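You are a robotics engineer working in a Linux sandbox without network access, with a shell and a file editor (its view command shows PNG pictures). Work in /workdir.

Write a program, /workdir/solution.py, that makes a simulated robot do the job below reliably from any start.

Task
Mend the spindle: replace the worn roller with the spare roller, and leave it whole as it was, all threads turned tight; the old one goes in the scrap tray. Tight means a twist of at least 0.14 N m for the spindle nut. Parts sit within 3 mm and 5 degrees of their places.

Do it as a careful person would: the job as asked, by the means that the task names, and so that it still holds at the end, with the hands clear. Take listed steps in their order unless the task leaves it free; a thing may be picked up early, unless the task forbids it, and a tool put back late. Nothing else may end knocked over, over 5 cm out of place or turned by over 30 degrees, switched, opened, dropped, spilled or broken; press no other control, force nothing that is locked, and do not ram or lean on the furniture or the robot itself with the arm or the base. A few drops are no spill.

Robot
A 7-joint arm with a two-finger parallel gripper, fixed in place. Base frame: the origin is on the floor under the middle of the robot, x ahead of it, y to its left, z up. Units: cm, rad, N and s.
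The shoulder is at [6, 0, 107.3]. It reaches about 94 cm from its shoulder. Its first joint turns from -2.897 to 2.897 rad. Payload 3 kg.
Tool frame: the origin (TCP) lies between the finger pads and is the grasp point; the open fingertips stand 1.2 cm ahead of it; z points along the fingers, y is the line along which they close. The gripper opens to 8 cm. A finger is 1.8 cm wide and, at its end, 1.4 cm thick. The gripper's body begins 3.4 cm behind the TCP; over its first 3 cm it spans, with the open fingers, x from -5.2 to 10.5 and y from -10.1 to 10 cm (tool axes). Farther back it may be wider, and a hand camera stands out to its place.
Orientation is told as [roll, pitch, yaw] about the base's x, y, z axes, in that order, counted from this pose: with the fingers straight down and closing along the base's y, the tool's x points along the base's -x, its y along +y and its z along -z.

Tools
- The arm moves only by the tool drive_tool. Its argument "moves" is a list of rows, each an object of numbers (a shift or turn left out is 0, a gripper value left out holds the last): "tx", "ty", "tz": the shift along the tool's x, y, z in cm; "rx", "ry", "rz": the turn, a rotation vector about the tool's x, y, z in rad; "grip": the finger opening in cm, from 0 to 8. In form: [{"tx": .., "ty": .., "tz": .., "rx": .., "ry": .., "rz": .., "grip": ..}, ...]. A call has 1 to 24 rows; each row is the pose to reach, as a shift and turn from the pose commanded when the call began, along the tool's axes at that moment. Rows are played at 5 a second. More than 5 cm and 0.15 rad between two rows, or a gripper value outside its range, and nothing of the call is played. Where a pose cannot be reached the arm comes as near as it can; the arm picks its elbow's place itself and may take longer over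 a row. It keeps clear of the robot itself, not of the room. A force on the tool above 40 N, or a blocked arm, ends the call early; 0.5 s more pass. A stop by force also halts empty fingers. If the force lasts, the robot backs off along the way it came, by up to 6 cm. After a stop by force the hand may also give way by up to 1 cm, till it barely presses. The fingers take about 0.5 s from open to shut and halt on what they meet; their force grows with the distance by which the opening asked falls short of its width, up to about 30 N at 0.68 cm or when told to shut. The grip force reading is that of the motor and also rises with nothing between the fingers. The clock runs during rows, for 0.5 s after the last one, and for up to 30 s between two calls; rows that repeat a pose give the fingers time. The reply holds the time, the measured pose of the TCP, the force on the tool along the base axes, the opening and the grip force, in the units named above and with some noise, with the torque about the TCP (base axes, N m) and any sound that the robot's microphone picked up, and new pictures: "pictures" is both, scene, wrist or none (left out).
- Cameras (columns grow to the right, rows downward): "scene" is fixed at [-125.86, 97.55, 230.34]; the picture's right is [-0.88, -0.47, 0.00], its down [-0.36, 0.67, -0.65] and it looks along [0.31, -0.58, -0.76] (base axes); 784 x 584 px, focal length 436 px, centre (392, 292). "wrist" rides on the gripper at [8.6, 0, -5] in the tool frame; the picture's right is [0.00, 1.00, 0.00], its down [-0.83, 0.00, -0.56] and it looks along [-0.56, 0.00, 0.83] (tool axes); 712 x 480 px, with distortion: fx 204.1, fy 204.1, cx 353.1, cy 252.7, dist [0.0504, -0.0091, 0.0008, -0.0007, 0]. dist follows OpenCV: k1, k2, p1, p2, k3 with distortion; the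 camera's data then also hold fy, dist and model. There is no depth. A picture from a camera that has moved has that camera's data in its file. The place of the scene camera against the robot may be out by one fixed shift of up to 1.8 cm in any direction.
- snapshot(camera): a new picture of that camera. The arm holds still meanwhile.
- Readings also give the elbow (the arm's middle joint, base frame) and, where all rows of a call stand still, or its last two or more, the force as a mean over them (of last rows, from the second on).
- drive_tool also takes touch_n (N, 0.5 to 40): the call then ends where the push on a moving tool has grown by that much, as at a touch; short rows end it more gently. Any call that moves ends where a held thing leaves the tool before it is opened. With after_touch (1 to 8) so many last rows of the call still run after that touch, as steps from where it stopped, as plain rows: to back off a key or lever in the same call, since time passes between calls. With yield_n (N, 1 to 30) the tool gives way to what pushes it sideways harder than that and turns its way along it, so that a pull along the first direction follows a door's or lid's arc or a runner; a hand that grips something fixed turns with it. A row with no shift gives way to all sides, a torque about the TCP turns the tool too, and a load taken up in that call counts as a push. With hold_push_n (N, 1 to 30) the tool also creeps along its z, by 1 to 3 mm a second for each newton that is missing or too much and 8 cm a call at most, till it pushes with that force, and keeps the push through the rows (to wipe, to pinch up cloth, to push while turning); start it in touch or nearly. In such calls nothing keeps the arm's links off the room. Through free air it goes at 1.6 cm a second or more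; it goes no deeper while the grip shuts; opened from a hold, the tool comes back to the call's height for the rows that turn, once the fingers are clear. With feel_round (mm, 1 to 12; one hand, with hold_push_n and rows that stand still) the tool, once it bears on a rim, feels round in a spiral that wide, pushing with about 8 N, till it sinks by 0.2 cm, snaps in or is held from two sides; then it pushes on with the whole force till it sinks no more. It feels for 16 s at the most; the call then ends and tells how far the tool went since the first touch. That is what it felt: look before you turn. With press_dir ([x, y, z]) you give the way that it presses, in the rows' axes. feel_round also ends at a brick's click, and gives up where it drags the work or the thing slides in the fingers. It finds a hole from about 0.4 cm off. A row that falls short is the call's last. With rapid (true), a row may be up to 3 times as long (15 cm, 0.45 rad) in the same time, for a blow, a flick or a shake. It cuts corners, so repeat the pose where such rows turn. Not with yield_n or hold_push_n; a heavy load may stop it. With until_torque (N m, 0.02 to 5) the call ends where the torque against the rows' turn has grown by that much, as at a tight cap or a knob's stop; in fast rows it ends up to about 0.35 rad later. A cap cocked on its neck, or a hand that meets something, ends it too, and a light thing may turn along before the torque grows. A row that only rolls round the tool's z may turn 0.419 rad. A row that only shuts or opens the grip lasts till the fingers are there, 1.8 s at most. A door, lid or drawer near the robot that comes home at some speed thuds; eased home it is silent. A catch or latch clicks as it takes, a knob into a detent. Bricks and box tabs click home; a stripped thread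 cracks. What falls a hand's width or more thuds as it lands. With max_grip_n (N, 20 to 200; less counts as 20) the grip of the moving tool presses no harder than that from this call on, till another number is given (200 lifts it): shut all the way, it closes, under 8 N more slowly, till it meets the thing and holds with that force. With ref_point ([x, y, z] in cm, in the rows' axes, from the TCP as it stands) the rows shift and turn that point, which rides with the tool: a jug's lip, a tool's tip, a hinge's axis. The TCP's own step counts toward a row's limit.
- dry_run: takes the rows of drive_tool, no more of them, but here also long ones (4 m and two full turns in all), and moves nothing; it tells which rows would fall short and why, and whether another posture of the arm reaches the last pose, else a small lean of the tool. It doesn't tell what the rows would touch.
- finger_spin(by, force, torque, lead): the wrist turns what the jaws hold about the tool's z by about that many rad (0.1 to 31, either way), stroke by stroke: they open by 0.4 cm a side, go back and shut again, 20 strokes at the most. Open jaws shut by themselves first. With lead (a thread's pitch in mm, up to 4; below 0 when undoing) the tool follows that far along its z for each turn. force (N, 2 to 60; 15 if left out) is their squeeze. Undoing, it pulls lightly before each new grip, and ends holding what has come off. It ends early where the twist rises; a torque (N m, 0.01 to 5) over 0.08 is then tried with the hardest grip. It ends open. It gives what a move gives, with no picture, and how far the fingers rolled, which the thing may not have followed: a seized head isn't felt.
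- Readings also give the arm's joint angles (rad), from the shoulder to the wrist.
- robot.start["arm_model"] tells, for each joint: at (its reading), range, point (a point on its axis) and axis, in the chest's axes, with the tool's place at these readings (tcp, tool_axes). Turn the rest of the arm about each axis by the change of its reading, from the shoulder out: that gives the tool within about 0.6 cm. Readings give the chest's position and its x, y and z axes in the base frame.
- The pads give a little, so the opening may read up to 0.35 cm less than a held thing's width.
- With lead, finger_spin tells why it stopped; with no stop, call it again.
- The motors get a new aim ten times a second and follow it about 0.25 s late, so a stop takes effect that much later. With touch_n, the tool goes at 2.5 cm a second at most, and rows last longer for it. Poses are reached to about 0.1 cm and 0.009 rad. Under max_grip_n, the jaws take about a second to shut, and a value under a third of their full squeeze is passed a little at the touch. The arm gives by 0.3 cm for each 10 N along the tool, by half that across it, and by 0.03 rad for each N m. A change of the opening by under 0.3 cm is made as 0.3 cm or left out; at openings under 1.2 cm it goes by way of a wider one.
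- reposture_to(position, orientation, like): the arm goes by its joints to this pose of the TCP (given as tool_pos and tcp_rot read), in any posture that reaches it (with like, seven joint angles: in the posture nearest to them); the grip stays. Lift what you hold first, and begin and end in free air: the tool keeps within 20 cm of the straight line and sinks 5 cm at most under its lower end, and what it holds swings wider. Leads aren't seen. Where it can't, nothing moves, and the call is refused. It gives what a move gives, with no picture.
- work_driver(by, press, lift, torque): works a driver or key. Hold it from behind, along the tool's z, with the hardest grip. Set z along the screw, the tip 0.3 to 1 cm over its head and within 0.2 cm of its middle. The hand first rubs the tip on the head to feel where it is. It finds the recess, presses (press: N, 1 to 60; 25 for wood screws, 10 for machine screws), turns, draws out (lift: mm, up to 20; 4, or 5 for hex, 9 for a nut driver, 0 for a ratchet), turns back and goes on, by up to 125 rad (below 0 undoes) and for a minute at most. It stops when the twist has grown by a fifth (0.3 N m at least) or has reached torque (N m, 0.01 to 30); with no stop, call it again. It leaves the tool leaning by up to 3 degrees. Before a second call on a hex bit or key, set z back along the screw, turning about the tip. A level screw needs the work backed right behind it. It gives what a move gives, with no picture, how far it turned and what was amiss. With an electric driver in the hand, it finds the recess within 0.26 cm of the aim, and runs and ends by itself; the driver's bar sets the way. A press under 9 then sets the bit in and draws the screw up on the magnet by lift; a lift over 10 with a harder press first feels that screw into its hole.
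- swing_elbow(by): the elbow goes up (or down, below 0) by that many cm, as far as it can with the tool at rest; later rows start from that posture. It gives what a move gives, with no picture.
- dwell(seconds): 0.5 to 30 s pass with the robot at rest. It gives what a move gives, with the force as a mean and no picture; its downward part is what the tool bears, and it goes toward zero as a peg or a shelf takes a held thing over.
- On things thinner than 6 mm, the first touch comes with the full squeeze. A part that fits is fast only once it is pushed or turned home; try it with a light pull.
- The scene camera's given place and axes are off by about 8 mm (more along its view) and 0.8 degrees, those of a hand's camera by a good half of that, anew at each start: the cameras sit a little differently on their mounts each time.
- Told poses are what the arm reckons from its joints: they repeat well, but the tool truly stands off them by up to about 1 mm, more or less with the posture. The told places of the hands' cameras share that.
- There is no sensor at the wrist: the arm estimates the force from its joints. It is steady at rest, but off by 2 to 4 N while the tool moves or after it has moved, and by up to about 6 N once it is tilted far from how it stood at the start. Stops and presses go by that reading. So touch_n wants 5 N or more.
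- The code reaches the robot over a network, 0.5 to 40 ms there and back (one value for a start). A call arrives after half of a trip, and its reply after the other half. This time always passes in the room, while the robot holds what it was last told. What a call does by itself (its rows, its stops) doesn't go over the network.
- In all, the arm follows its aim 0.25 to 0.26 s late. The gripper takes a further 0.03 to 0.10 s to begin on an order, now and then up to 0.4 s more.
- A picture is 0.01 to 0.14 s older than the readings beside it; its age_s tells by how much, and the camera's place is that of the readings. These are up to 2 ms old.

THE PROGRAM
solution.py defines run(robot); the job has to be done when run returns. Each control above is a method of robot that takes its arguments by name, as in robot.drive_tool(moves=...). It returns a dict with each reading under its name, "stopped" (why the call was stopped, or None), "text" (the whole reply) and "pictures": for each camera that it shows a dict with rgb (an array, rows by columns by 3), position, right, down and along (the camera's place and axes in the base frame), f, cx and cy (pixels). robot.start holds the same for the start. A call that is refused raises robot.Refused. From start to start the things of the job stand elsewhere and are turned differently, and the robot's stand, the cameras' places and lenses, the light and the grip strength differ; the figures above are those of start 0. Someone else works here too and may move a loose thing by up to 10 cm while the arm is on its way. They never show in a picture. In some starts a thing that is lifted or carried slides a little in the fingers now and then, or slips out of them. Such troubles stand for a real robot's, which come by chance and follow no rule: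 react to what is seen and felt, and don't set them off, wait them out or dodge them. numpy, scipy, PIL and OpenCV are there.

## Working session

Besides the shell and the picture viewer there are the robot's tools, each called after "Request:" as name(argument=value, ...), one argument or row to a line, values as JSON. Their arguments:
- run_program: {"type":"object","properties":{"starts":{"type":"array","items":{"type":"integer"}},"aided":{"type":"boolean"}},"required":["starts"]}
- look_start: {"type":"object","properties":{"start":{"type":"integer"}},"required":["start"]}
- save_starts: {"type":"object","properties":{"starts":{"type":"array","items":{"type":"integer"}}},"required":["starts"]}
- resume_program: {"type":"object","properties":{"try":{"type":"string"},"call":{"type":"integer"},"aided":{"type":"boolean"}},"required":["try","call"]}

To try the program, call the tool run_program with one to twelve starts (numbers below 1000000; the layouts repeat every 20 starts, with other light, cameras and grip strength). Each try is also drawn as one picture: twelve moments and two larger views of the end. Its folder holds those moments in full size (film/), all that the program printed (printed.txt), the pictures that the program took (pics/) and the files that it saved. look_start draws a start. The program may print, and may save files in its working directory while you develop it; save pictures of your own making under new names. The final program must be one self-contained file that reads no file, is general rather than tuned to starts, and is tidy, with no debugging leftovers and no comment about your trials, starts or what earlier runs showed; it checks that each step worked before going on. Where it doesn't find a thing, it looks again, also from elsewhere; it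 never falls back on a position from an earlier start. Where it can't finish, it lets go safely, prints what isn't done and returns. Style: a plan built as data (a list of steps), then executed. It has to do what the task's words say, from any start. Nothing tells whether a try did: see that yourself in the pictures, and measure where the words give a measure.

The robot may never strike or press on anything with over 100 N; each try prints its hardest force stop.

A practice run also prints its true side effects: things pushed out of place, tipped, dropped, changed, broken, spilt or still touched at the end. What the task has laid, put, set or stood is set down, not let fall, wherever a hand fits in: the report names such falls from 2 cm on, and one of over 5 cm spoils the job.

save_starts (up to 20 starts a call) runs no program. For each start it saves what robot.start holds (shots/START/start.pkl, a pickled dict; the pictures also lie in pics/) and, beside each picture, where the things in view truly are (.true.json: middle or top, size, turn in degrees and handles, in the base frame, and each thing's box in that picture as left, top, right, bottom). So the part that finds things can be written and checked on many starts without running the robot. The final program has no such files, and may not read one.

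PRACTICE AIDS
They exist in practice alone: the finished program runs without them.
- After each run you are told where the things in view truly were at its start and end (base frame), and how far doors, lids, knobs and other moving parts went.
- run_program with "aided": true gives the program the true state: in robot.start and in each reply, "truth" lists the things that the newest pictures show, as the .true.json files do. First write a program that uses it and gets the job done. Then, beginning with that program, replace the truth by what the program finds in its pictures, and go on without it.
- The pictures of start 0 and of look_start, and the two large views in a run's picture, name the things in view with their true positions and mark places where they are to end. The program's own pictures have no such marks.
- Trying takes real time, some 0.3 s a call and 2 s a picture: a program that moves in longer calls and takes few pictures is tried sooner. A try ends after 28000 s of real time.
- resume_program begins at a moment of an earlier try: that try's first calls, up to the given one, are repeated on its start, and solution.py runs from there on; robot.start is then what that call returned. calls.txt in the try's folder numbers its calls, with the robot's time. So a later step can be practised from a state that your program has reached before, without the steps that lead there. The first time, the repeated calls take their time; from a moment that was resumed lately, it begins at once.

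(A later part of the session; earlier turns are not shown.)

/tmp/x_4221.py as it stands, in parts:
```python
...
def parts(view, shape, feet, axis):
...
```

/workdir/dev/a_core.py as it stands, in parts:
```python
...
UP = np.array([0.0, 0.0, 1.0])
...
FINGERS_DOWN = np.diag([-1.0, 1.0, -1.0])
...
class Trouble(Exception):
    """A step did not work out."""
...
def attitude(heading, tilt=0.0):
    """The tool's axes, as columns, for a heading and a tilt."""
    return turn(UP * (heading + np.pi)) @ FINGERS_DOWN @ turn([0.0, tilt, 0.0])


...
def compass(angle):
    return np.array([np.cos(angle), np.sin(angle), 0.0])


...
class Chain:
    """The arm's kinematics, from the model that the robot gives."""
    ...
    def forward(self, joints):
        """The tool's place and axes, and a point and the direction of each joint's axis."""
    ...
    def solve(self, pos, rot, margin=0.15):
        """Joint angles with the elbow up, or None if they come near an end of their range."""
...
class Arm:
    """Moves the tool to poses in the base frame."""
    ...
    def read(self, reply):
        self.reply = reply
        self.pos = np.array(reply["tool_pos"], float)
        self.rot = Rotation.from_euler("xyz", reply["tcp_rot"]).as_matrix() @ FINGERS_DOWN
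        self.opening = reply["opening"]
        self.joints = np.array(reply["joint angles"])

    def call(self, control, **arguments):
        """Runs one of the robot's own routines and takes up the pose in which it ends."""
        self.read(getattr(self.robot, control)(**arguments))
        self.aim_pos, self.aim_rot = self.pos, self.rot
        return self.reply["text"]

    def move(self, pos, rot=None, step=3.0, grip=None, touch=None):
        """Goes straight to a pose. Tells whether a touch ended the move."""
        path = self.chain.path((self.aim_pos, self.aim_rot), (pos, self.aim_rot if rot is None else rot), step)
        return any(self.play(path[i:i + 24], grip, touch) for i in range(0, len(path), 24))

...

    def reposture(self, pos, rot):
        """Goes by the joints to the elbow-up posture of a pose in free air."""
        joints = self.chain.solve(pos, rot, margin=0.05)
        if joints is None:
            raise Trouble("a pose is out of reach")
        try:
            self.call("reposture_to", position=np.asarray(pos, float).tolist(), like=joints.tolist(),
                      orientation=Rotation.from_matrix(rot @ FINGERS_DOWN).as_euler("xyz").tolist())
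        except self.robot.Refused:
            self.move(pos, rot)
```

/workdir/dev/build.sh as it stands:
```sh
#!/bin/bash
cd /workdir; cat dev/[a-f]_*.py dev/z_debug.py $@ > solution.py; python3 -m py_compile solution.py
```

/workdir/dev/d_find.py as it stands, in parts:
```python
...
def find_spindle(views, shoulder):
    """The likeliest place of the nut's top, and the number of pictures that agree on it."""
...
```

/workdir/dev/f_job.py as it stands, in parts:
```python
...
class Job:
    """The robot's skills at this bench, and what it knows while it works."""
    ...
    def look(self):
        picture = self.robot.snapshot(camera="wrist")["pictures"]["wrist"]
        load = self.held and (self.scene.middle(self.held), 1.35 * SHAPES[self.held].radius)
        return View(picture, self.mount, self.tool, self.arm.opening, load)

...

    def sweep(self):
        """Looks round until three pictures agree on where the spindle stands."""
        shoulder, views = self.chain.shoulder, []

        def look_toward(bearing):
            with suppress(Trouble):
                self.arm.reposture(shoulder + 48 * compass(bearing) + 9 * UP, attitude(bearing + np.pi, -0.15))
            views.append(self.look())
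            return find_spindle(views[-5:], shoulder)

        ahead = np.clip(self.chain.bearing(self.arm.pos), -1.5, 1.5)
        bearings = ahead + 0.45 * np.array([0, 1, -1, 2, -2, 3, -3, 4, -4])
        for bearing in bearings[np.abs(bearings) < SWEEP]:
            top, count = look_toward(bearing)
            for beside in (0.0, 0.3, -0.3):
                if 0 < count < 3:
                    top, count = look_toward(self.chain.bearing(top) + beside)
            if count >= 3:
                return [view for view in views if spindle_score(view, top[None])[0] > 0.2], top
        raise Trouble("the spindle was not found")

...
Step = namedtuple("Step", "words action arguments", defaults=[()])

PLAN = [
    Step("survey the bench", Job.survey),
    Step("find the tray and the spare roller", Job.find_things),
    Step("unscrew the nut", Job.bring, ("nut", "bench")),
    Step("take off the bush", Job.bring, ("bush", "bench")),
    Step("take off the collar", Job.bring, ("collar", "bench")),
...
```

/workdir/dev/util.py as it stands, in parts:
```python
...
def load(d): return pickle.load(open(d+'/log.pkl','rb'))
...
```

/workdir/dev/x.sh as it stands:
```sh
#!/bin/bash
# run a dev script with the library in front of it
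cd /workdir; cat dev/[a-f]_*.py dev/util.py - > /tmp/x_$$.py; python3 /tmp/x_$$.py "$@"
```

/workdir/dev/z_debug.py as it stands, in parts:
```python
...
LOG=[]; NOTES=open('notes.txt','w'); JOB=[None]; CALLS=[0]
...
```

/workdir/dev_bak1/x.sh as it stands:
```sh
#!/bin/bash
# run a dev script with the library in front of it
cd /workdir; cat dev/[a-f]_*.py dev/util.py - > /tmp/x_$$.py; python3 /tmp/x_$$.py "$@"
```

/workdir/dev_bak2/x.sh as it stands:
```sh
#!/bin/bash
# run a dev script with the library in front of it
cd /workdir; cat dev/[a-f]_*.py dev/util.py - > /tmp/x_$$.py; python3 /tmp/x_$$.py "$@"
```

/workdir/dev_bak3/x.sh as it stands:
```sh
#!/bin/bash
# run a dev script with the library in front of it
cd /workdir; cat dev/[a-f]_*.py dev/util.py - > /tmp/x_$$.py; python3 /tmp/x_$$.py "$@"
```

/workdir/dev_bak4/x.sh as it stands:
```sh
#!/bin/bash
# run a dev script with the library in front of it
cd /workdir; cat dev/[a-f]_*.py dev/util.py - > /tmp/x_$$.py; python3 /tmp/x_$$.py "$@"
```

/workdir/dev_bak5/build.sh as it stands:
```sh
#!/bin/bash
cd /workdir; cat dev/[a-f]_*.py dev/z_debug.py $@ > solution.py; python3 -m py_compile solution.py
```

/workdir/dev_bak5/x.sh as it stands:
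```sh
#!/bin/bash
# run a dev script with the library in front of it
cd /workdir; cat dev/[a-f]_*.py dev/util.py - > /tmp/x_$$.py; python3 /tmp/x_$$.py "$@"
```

View /workdir/runs/031_start902/pics/000_scene.png

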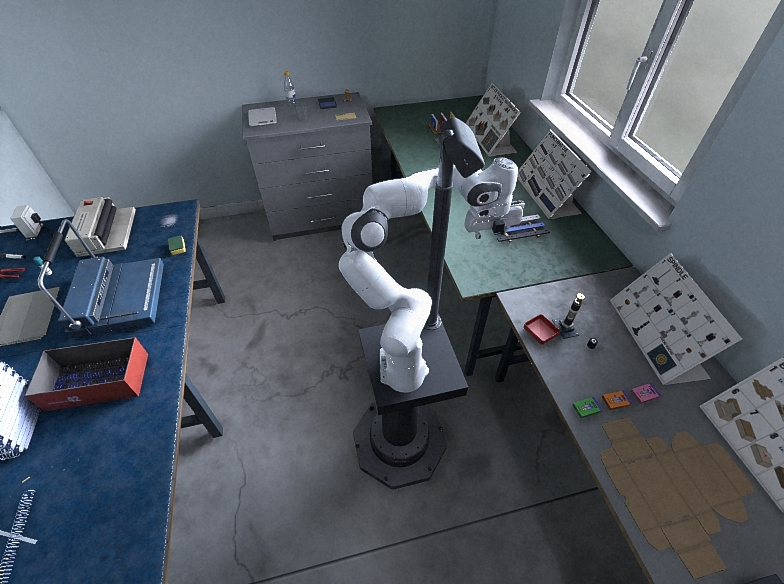

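```bash
cd /workdir && python3 - <<'EOF'
import cv2,numpy as np,json
ims=[]
for s in (1002,1102,1122,1042,1062,1022):
    j=json.load(open(f'shots/{s}/pics/000_scene.json')); im=cv2.imread(f'shots/{s}/pics/000_scene.png')
    R=np.array([j['right'],j['down'],j['along']]); p=R@(np.array([0,0,135])-np.array(j['position'])); u=p[:2]/p[2]*j['f']+[j['cx'],j['cy']]
    s_=p[2]/j['f']; h=75/s_
    M=np.array([[200/h,0,200-200/h*u[0]],[0,200/h,200-200/h*u[1]]]); c=cv2.warpAffine(im,M,(400,400),flags=cv2.INTER_CUBIC)
    cv2.putText(c,f"{s} {np.round(j['position'])}",(2,14),0,0.5,(0,255,255),1); ims.append(c)
cv2.imwrite('/tmp/m.png',np.vstack([np.hstack(ims[:3]),np.hstack(ims[3:])]))
EOF
```

```text
(no output)
```

View /tmp/m.png

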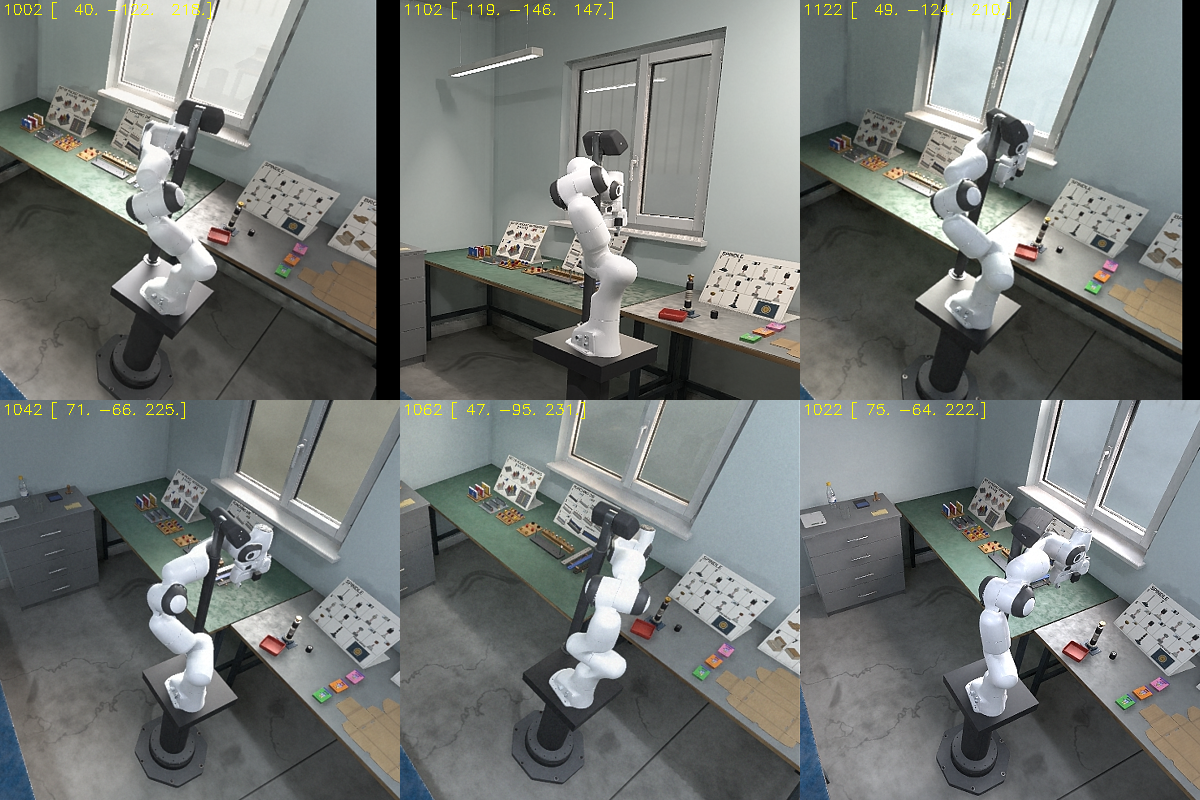

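```bash
cd /workdir && python3 - <<'EOF'
import numpy as np,json
j=json.load(open('runs/031_start902/pics/000_scene.json'))
R=np.array([j['right'],j['down'],j['along']]); P=np.array(j['position'])
def ray(u,v): return R.T@np.array([(u-j['cx'])/j['f'],(v-j['cy'])/j['f'],1])
r=ray(434,324); foot=P+r*(74-P[2])/r[2]; print(foot)
for uv in ((445,187),(449,135),(452,117)):
    r=ray(*uv); t=((foot-P)[:2]@r[:2])/(r[:2]@r[:2]); print(uv,P+t*r)
EOF
cat > dev/h_unwind.py <<'EOF'

def run(robot):
    arm=Arm(robot); ch=arm.chain
    np.set_printoptions(precision=2,suppress=True,linewidth=200)
    print('start',arm.pos,arm.joints,robot.start['elbow'])
    def rj(j):
        pos,rot=ch.forward(np.array(j))[:2]
        try:
            arm.call("reposture_to", position=pos.tolist(), orientation=Rotation.from_matrix(rot @ FINGERS_DOWN).as_euler("xyz").tolist(),like=list(map(float,j)))
            print('ok',pos,np.array(j),'->',arm.pos,arm.joints,arm.reply['stopped'],arm.reply['time']); return True
        except robot.Refused as ex: print('refused',pos,np.array(j),ex)
    q=ch.solve(ch.shoulder+48*compass(1.0)+9*UP,attitude(1.0+np.pi,-0.15))
    if rj(q): return
    up=arm.joints.copy(); up[3]=0.9
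    rj(up)
    robot.snapshot(camera='scene')
    rj([0.5,-0.7,0,0.9,0,1.4,0.5])
    robot.snapshot(camera='scene')
    rj(q)
EOF
cat dev/a_core.py dev/h_unwind.py > solution.py
```

```text
[-18.55723524  20.24335452  74.        ]
(445, 187) [-19.11527896  18.87748843 141.36838956]
(449, 135) [-19.26656682  18.48888705 158.21285005]
(452, 117) [-19.15712558  18.77083836 163.35557148]
```

Request:
run_program(
  starts=[902,1002,1102,1122,1042],
  aided=true,
)

```text
start 902: the program ran to its end; ended at 8 s after 6 calls; force stops 0; side effects: none; picture: runs/033_start902/film.png
truly, at the start (base frame, cm): rubber roller middle [0.0, 70.2, 79.3], turned 0.0 degrees; nylon spacer middle [0.0, 70.2, 81.6], turned 0.0 degrees; spare roller middle [10.5, 75.7, 75.7], turned 52.0 degrees; nylon spacer middle [0.0, 70.2, 86.2], turned 0.0 degrees; rubber roller middle [0.0, 70.2, 88.5], turned 0.0 degrees; steel collar middle [0.0, 70.2, 90.7], turned 0.0 degrees; bronze bush middle [0.0, 70.2, 91.8], turned 0.0 degrees; spindle nut middle [0.0, 70.2, 93.1], turned 0.0 degrees; worn roller middle [0.0, 70.2, 83.9], turned 0.0 degrees; scrap tray top [-0.9, 59.4, 74.4], turned -162.0 degrees
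truly, at the end (base frame, cm): rubber roller middle [0.0, 70.2, 79.3], turned 0.0 degrees; nylon spacer middle [0.0, 70.2, 81.6], turned 0.0 degrees; spare roller middle [10.5, 75.7, 75.7], turned 52.0 degrees; nylon spacer middle [0.0, 70.2, 86.2], turned 0.0 degrees; rubber roller middle [0.0, 70.2, 88.5], turned 0.0 degrees; steel collar middle [0.0, 70.2, 90.7], turned 0.0 degrees; bronze bush middle [0.0, 70.2, 91.8], turned 0.0 degrees; spindle nut middle [0.0, 70.2, 93.1], turned 0.0 degrees; worn roller middle [0.0, 70.2, 83.9], turned 0.0 degrees; scrap tray top [-0.9, 59.4, 74.4], turned -162.0 degrees
start [-18.39  37.28 116.52] [ 0.93 -0.72  0.94  2.17  0.56  1.47  1.67] [-9.6, -9.81, 134.3]
refused [ 31.92  40.39 116.3 ] [ 1.   -0.34  0.    2.24  0.    1.1  -0.  ] it found no way there; nothing moved
ok [-44.7   12.66 163.84] [ 0.93 -0.72  0.94  0.9   0.56  1.47  1.67] -> [-44.71  12.67 163.85] [ 0.92 -0.71  0.95  0.88  0.56  1.48  1.67] None 2.8
ok [ 11.64   3.09 184.25] [ 0.5 -0.7  0.   0.9  0.   1.4  0.5] -> [ 11.71   3.1  184.25] [ 0.49 -0.7  -0.    0.9   0.01  1.4   0.49] None 5.3
ok [ 31.92  40.39 116.3 ] [ 1.   -0.34  0.    2.24  0.    1.1  -0.  ] -> [ 31.92  40.4  116.25] [ 0.96 -0.34  0.03  2.24  0.02  1.09 -0.01] None 8.2

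start 1002: the program ran to its end; ended at 8 s after 6 calls; force stops 0; side effects: none; picture: runs/033_start1002/film.png
truly, at the start (base frame, cm): rubber roller middle [0.0, 70.2, 79.3], turned 0.0 degrees; spare roller middle [10.5, 75.7, 75.7], turned 52.0 degrees; nylon spacer middle [0.0, 70.2, 86.2], turned 0.0 degrees; rubber roller middle [0.0, 70.2, 88.5], turned 0.0 degrees; steel collar middle [0.0, 70.2, 90.7], turned 0.0 degrees; bronze bush middle [0.0, 70.2, 91.8], turned 0.0 degrees; spindle nut middle [0.0, 70.2, 93.1], turned 0.0 degrees; worn roller middle [0.0, 70.2, 83.9], turned 0.0 degrees; scrap tray top [-0.9, 59.4, 74.4], turned -162.0 degrees
truly, at the end (base frame, cm): rubber roller middle [0.0, 70.2, 79.3], turned 0.0 degrees; nylon spacer middle [0.0, 70.2, 81.6], turned 0.0 degrees; spare roller middle [10.5, 75.7, 75.7], turned 52.0 degrees; nylon spacer middle [0.0, 70.2, 86.2], turned 0.0 degrees; rubber roller middle [0.0, 70.2, 88.5], turned 0.0 degrees; steel collar middle [0.0, 70.2, 90.7], turned 0.0 degrees; bronze bush middle [0.0, 70.2, 91.8], turned 0.0 degrees; spindle nut middle [0.0, 70.2, 93.1], turned 0.0 degrees; worn roller middle [0.0, 70.2, 83.9], turned 0.0 degrees; scrap tray top [-0.9, 59.4, 74.4], turned -162.0 degrees
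start [-28.63  29.43 119.59] [ 1.06 -0.81  0.98  2.06  0.65  1.6   1.88] [-9.62, -13.8, 132.4]
refused [ 31.94  40.4  116.29] [ 1.   -0.34  0.    2.24  0.    1.1  -0.  ] it found no way there; nothing moved
ok [-49.52   0.28 157.02] [ 1.06 -0.81  0.98  0.9   0.65  1.6   1.88] -> [-49.46   0.26 157.07] [ 1.06 -0.8   0.99  0.89  0.63  1.61  1.89] None 2.6
ok [ 11.67   3.12 184.24] [ 0.5 -0.7  0.   0.9  0.   1.4  0.5] -> [ 11.69   3.07 184.26] [ 0.5 -0.7 -0.   0.9  0.   1.4  0.5] None 5.2
ok [ 31.94  40.4  116.29] [ 1.   -0.34  0.    2.24  0.    1.1  -0.  ] -> [ 31.91  40.41 116.31] [ 0.96 -0.34  0.04  2.24  0.01  1.1  -0.01] None 8.2

start 1102: the program ran to its end; ended at 9 s after 6 calls; force stops 0; side effects: none; picture: runs/033_start1102/film.png
truly, at the start (base frame, cm): rubber roller middle [0.0, 70.2, 79.3], turned 0.0 degrees; nylon spacer middle [0.0, 70.2, 81.6], turned 0.0 degrees; spare roller middle [10.5, 75.7, 75.7], turned 52.0 degrees; nylon spacer middle [0.0, 70.2, 86.2], turned 0.0 degrees; rubber roller middle [0.0, 70.2, 88.5], turned 0.0 degrees; steel collar middle [0.0, 70.2, 90.7], turned 0.0 degrees; bronze bush middle [0.0, 70.2, 91.8], turned 0.0 degrees; spindle nut middle [0.0, 70.2, 93.1], turned 0.0 degrees; worn roller middle [0.0, 70.2, 83.9], turned 0.0 degrees; scrap tray top [-0.9, 59.4, 74.4], turned -162.0 degrees
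truly, at the end (base frame, cm): rubber roller middle [0.0, 70.2, 79.3], turned 0.0 degrees; nylon spacer middle [0.0, 70.2, 81.6], turned 0.0 degrees; spare roller middle [10.5, 75.7, 75.7], turned 52.0 degrees; nylon spacer middle [0.0, 70.2, 86.2], turned 0.0 degrees; rubber roller middle [0.0, 70.2, 88.5], turned 0.0 degrees; steel collar middle [0.0, 70.2, 90.7], turned 0.0 degrees; bronze bush middle [0.0, 70.2, 91.8], turned 0.0 degrees; spindle nut middle [0.0, 70.2, 93.1], turned 0.0 degrees; worn roller middle [0.0, 70.2, 83.9], turned 0.0 degrees; scrap tray top [-0.9, 59.4, 74.4], turned -162.0 degrees
start [-21.3   35.09 113.69] [ 1.31 -0.53  0.79  2.26  0.38  1.29  1.91] [-2.49, -9.01, 137.49]
refused [ 31.93  40.38 116.28] [ 1.   -0.34  0.    2.24  0.    1.1  -0.  ] it found no way there; nothing moved
ok [-35.53  11.23 174.46] [ 1.31 -0.53  0.79  0.9   0.38  1.29  1.91] -> [-35.51  11.24 174.45] [ 1.32 -0.53  0.78  0.91  0.37  1.29  1.92] None 3.4
ok [ 11.65   3.08 184.24] [ 0.5 -0.7  0.   0.9  0.   1.4  0.5] -> [ 11.63   3.1  184.25] [ 0.5 -0.7  0.   0.9  0.   1.4  0.5] None 6.1
ok [ 31.93  40.38 116.28] [ 1.   -0.34  0.    2.24  0.    1.1  -0.  ] -> [ 31.87  40.39 116.23] [ 0.96 -0.35  0.04  2.24  0.02  1.09 -0.01] None 9.0

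start 1122: the program ran to its end; ended at 8 s after 6 calls; force stops 0; side effects: none; picture: runs/033_start1122/film.png
truly, at the start (base frame, cm): rubber roller middle [0.0, 70.2, 79.3], turned 0.0 degrees; spare roller middle [10.5, 75.7, 75.7], turned 52.0 degrees; rubber roller middle [0.0, 70.2, 88.5], turned 0.0 degrees; steel collar middle [0.0, 70.2, 90.7], turned 0.0 degrees; bronze bush middle [0.0, 70.2, 91.8], turned 0.0 degrees; spindle nut middle [0.0, 70.2, 93.1], turned 0.0 degrees; worn roller middle [0.0, 70.2, 83.9], turned 0.0 degrees; scrap tray top [-0.9, 59.4, 74.4], turned -162.0 degrees
truly, at the end (base frame, cm): rubber roller middle [0.0, 70.2, 79.3], turned 0.0 degrees; nylon spacer middle [0.0, 70.2, 81.6], turned 0.0 degrees; spare roller middle [10.5, 75.7, 75.7], turned 52.0 degrees; nylon spacer middle [0.0, 70.2, 86.2], turned 0.0 degrees; rubber roller middle [0.0, 70.2, 88.5], turned 0.0 degrees; steel collar middle [0.0, 70.2, 90.7], turned 0.0 degrees; bronze bush middle [0.0, 70.2, 91.8], turned 0.0 degrees; spindle nut middle [0.0, 70.2, 93.1], turned 0.0 degrees; worn roller middle [0.0, 70.2, 83.9], turned 0.0 degrees; scrap tray top [-0.9, 59.4, 74.4], turned -162.0 degrees
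start [-14.82  38.24 122.36] [ 0.69 -0.86  0.91  2.03  0.65  1.7   1.48] [-14.09, -8.11, 131.82]
refused [ 31.93  40.39 116.28] [ 1.   -0.34  0.    2.24  0.    1.1   0.  ] it found no way there; nothing moved
ok [-44.09  18.96 156.27] [ 0.69 -0.86  0.91  0.9   0.65  1.7   1.48] -> [-44.11  18.96 156.26] [ 0.69 -0.86  0.91  0.9   0.64  1.7   1.48] None 3.1
ok [ 11.66   3.09 184.24] [ 0.5 -0.7  0.   0.9  0.   1.4  0.5] -> [ 11.62   3.05 184.22] [ 0.51 -0.7   0.    0.9  -0.01  1.4   0.5 ] None 5.3
ok [ 31.93  40.39 116.28] [ 1.   -0.34  0.    2.24  0.    1.1   0.  ] -> [ 31.87  40.42 116.28] [ 0.94 -0.34  0.05  2.24  0.02  1.09 -0.01] None 8.2

start 1042: the program ran to its end; ended at 8 s after 6 calls; force stops 0; side effects: none; picture: runs/033_start1042/film.png
truly, at the start (base frame, cm): rubber roller middle [0.0, 70.2, 79.3], turned 0.0 degrees; spare roller middle [10.5, 75.7, 75.7], turned 52.0 degrees; rubber roller middle [0.0, 70.2, 88.5], turned 0.0 degrees; steel collar middle [0.0, 70.2, 90.7], turned 0.0 degrees; bronze bush middle [0.0, 70.2, 91.8], turned 0.0 degrees; spindle nut middle [0.0, 70.2, 93.1], turned 0.0 degrees; worn roller middle [0.0, 70.2, 83.9], turned 0.0 degrees; scrap tray top [-0.9, 59.4, 74.4], turned -162.0 degrees
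truly, at the end (base frame, cm): rubber roller middle [0.0, 70.2, 79.3], turned 0.0 degrees; nylon spacer middle [0.0, 70.2, 81.6], turned 0.0 degrees; spare roller middle [10.5, 75.7, 75.7], turned 52.0 degrees; nylon spacer middle [0.0, 70.2, 86.2], turned 0.0 degrees; rubber roller middle [0.0, 70.2, 88.5], turned 0.0 degrees; steel collar middle [0.0, 70.2, 90.7], turned 0.0 degrees; bronze bush middle [0.0, 70.2, 91.8], turned 0.0 degrees; spindle nut middle [0.0, 70.2, 93.1], turned 0.0 degrees; worn roller middle [0.0, 70.2, 83.9], turned 0.0 degrees; scrap tray top [-0.9, 59.4, 74.4], turned -162.0 degrees
start [-12.5   36.57 122.43] [ 0.92 -0.76  0.78  2.12  0.5   1.61  1.55] [-9.19, -10.31, 134.29]
refused [ 31.92  40.38 116.29] [ 1.   -0.34  0.    2.24  0.    1.1  -0.  ] it found no way there; nothing moved
ok [-37.02  14.36 165.43] [ 0.92 -0.76  0.78  0.9   0.5   1.61  1.55] -> [-37.05  14.38 165.42] [ 0.91 -0.76  0.78  0.9   0.5   1.62  1.55] None 3.1
ok [ 11.65   3.08 184.26] [ 0.5 -0.7  0.   0.9  0.   1.4  0.5] -> [ 11.7    3.06 184.3 ] [ 0.5 -0.7 -0.   0.9  0.   1.4  0.5] None 5.2
ok [ 31.92  40.38 116.29] [ 1.   -0.34  0.    2.24  0.    1.1  -0.  ] -> [ 31.91  40.42 116.31] [ 0.96 -0.34  0.04  2.24  0.02  1.09 -0.01] None 8.2
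```

```bash
cd /workdir && python3 - <<'EOF'
p='dev/a_core.py'; s=open(p).read()
old=s[s.index('    def reposture(self, pos, rot):'):]
new='''    def take_posture(self, joints):
        """Goes by the joints to a posture in free air. Tells whether the robot found a way."""
        pos, rot = self.chain.forward(joints)[:2]
        try:
            self.call("reposture_to", position=pos.tolist(), like=joints.tolist(),
                      orientation=Rotation.from_matrix(rot @ FINGERS_DOWN).as_euler("xyz").tolist())
        except self.robot.Refused:
            return False
        return True

    def reposture(self, pos, rot):
        """Goes to a pose in free air, with the elbow up."""
        joints = self.chain.solve(pos, rot, margin=0.05)
        if joints is None:
            raise Trouble("a pose is out of reach")
        if not self.take_posture(joints):
            self.move(pos, rot)
'''
s=s.replace(old,new); open(p,'w').write(s)
p='dev/f_job.py'; s=open(p).read()
old=s[s.index('    def sweep(self):'):s.index('        for bearing in bearings[')]
new='''    def lookout(self, bearing):
        """A pose in which the hand camera overlooks the bench in one direction."""
        return self.chain.shoulder + 48 * compass(bearing) + 9 * UP, attitude(bearing + np.pi, -0.15)

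    def come_forward(self):
        """Brings the arm to the front; from behind the robot's mast it is stretched and lifted over that."""
        arm, bearing = self.arm, np.clip(self.chain.bearing(self.arm.pos), -1.0, 1.0)
        upright = np.array([bearing / 2, -0.7, 0.0, 0.9, 0.0, 1.4, bearing / 2])
        goal = self.chain.solve(*self.lookout(bearing))
        for bend in (None, 0.9, 0.6, 1.2):
            detour = [np.r_[arm.joints[:3], bend, arm.joints[4:]], upright] if bend else []
            for joints in (*detour, goal):
                arm.take_posture(joints)
            if np.abs(arm.joints - goal).max() < 0.3:
                return
        raise Trouble("the arm does not get past the robot's mast")

    def sweep(self):
        """Looks round until three pictures agree on where the spindle stands."""
        views = []

        def look_toward(bearing):
            with suppress(Trouble):
                self.arm.reposture(*self.lookout(bearing))
            views.append(self.look())
            return find_spindle(views[-5:], self.chain.shoulder)

        bearings = self.chain.bearing(self.arm.pos) + 0.45 * np.array([0, 1, -1, 2, -2, 3, -3, 4, -4])
'''
s=s.replace(old,new)
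s=s.replace('''PLAN = [
''','''PLAN = [
    Step("bring the arm to the front", Job.come_forward),
''')
open(p,'w').write(s)
EOF
cat > dev/h_survey.py <<'EOF'

# harness: the survey alone
del PLAN[3:]
_tp=Arm.take_posture
def _t(self,j):
    r=_tp(self,j)
    if not r or self.reply['stopped'] or abs(j[3]-0.9)<1e-6 or np.abs(self.joints-j).max()>0.3: print('posture',r,self.reply['stopped'],np.round(j,2),np.round(self.joints,2))
    return r
Arm.take_posture=_t
PLAN.append(Step('tell',lambda job: print('top',np.round(job.scene.top,1),'spare',np.round(job.scene.parts['spare roller'].foot,1),'tray',np.round(job.scene.tray,1),'views',len(LOG))))
EOF
dev/build.sh dev/h_survey.py
```

```text
(no output)
```

Request:
save_starts(
  starts=[1202,1222,1242,1262,1282,1302,1322,1342,1206,1226,1246,1266,1209,1229,1249,1269,1201,1221,1217,1237],
)

```text
shots/1202: start.pkl, pics/000_scene.true.json, pics/000_wrist.true.json
shots/1222: start.pkl, pics/000_scene.true.json, pics/000_wrist.true.json
shots/1242: start.pkl, pics/000_scene.true.json, pics/000_wrist.true.json
shots/1262: start.pkl, pics/000_scene.true.json, pics/000_wrist.true.json
shots/1282: start.pkl, pics/000_scene.true.json, pics/000_wrist.true.json
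shots/1302: start.pkl, pics/000_scene.true.json, pics/000_wrist.true.json
shots/1322: start.pkl, pics/000_scene.true.json, pics/000_wrist.true.json
shots/1342: start.pkl, pics/000_scene.true.json, pics/000_wrist.true.json
shots/1206: start.pkl, pics/000_scene.true.json, pics/000_wrist.true.json
shots/1226: start.pkl, pics/000_scene.true.json, pics/000_wrist.true.json
shots/1246: start.pkl, pics/000_scene.true.json, pics/000_wrist.true.json
shots/1266: start.pkl, pics/000_scene.true.json, pics/000_wrist.true.json
shots/1209: start.pkl, pics/000_scene.true.json, pics/000_wrist.true.json
shots/1229: start.pkl, pics/000_scene.true.json, pics/000_wrist.true.json
shots/1249: start.pkl, pics/000_scene.true.json, pics/000_wrist.true.json
shots/1269: start.pkl, pics/000_scene.true.json, pics/000_wrist.true.json
shots/1201: start.pkl, pics/000_scene.true.json, pics/000_wrist.true.json
shots/1221: start.pkl, pics/000_scene.true.json, pics/000_wrist.true.json
shots/1217: start.pkl, pics/000_scene.true.json, pics/000_wrist.true.json
shots/1237: start.pkl, pics/000_scene.true.json, pics/000_wrist.true.json
```

Request:
save_starts(
  starts=[1207,1227,1247,1267,1208,1228,1248,1268,1286,1306,1326,1346,1289,1309,1329,1349,1218,1238,1258,1278],
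)

```text
shots/1207: start.pkl, pics/000_scene.true.json, pics/000_wrist.true.json
shots/1227: start.pkl, pics/000_scene.true.json, pics/000_wrist.true.json
shots/1247: start.pkl, pics/000_scene.true.json, pics/000_wrist.true.json
shots/1267: start.pkl, pics/000_scene.true.json, pics/000_wrist.true.json
shots/1208: start.pkl, pics/000_scene.true.json, pics/000_wrist.true.json
shots/1228: start.pkl, pics/000_scene.true.json, pics/000_wrist.true.json
shots/1248: start.pkl, pics/000_scene.true.json, pics/000_wrist.true.json
shots/1268: start.pkl, pics/000_scene.true.json, pics/000_wrist.true.json
shots/1286: start.pkl, pics/000_scene.true.json, pics/000_wrist.true.json
shots/1306: start.pkl, pics/000_scene.true.json, pics/000_wrist.true.json
shots/1326: start.pkl, pics/000_scene.true.json, pics/000_wrist.true.json
shots/1346: start.pkl, pics/000_scene.true.json, pics/000_wrist.true.json
shots/1289: start.pkl, pics/000_scene.true.json, pics/000_wrist.true.json
shots/1309: start.pkl, pics/000_scene.true.json, pics/000_wrist.true.json
shots/1329: start.pkl, pics/000_scene.true.json, pics/000_wrist.true.json
shots/1349: start.pkl, pics/000_scene.true.json, pics/000_wrist.true.json
shots/1218: start.pkl, pics/000_scene.true.json, pics/000_wrist.true.json
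shots/1238: start.pkl, pics/000_scene.true.json, pics/000_wrist.true.json
shots/1258: start.pkl, pics/000_scene.true.json, pics/000_wrist.true.json
shots/1278: start.pkl, pics/000_scene.true.json, pics/000_wrist.true.json
```

```bash
cd /workdir && dev/x.sh <<'EOF'
rows=[]
for d in sorted(glob.glob('shots/1[0-3]??')):
    s=pickle.load(open(d+'/start.pkl','rb')); ch=Chain(s)
    rows.append((round(float(ch.bearing(np.array(s['tool_pos']))),2),d[6:],np.round(s['tool_pos']).tolist(),np.round(s['joint angles'],2).tolist()))
rows.sort()
for r in rows[:3]+rows[-18:]: print(r)
EOF
```

```text
(-1.79, '1268', [-3.0, -40.0, 116.0], [-1.76, -0.46, -0.03, 2.31, -0.01, 1.29, -1.78])
(-1.66, '1208', [2.0, -41.0, 120.0], [-1.61, -0.47, -0.05, 2.22, -0.02, 1.39, -1.64])
(-1.65, '1228', [3.0, -39.0, 114.0], [-1.63, -0.54, -0.02, 2.42, -0.01, 1.26, -1.64])
(1.77, '1278', [-4.0, 51.0, 111.0], [0.64, -0.24, 1.06, 2.08, 0.22, 1.19, 1.6])
(1.8, '1262', [-5.0, 48.0, 112.0], [0.75, -0.35, 0.96, 2.15, 0.3, 1.2, 1.57])
(1.81, '1218', [-6.0, 48.0, 121.0], [0.82, -0.33, 0.86, 1.95, 0.25, 1.42, 1.61])
(1.82, '1266', [-6.0, 48.0, 112.0], [0.78, -0.34, 0.94, 2.14, 0.29, 1.22, 1.59])
(1.92, '1202', [-11.0, 47.0, 120.0], [1.27, -0.23, 0.58, 1.94, 0.13, 1.4, 1.82])
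(1.94, '1022', [-12.0, 47.0, 120.0], [1.25, -0.23, 0.61, 1.95, 0.13, 1.39, 1.83])
(1.96, '1246', [-14.0, 47.0, 115.0], [1.31, -0.19, 0.61, 2.04, 0.12, 1.26, 1.87])
(2.0, '1062', [-15.0, 46.0, 112.0], [1.77, -0.17, 0.22, 2.12, 0.04, 1.18, 1.97])
(2.01, '1269', [-16.0, 46.0, 113.0], [1.78, -0.15, 0.22, 2.09, 0.04, 1.2, 1.98])
(2.04, '1042', [-12.0, 37.0, 122.0], [0.92, -0.76, 0.78, 2.12, 0.5, 1.61, 1.56])
(2.07, '1122', [-15.0, 38.0, 122.0], [0.69, -0.86, 0.91, 2.03, 0.65, 1.7, 1.48])
(2.11, '1217', [-17.0, 38.0, 122.0], [0.95, -0.64, 0.85, 2.03, 0.47, 1.57, 1.69])
(2.13, '1237', [-15.0, 34.0, 122.0], [0.98, -0.8, 0.77, 2.13, 0.52, 1.63, 1.62])
(2.18, '1322', [-19.0, 36.0, 118.0], [1.22, -0.56, 0.78, 2.17, 0.39, 1.4, 1.84])
(2.23, '1102', [-21.0, 35.0, 114.0], [1.31, -0.53, 0.78, 2.26, 0.38, 1.29, 1.91])
(2.34, '1282', [-25.0, 32.0, 117.0], [1.16, -0.67, 0.92, 2.15, 0.52, 1.46, 1.9])
(2.42, '1222', [-34.0, 35.0, 113.0], [0.92, 0.79, 1.85, 1.98, -0.76, 1.47, -3.3])
(2.44, '1002', [-29.0, 29.0, 120.0], [1.06, -0.81, 0.98, 2.06, 0.65, 1.6, 1.88])
```

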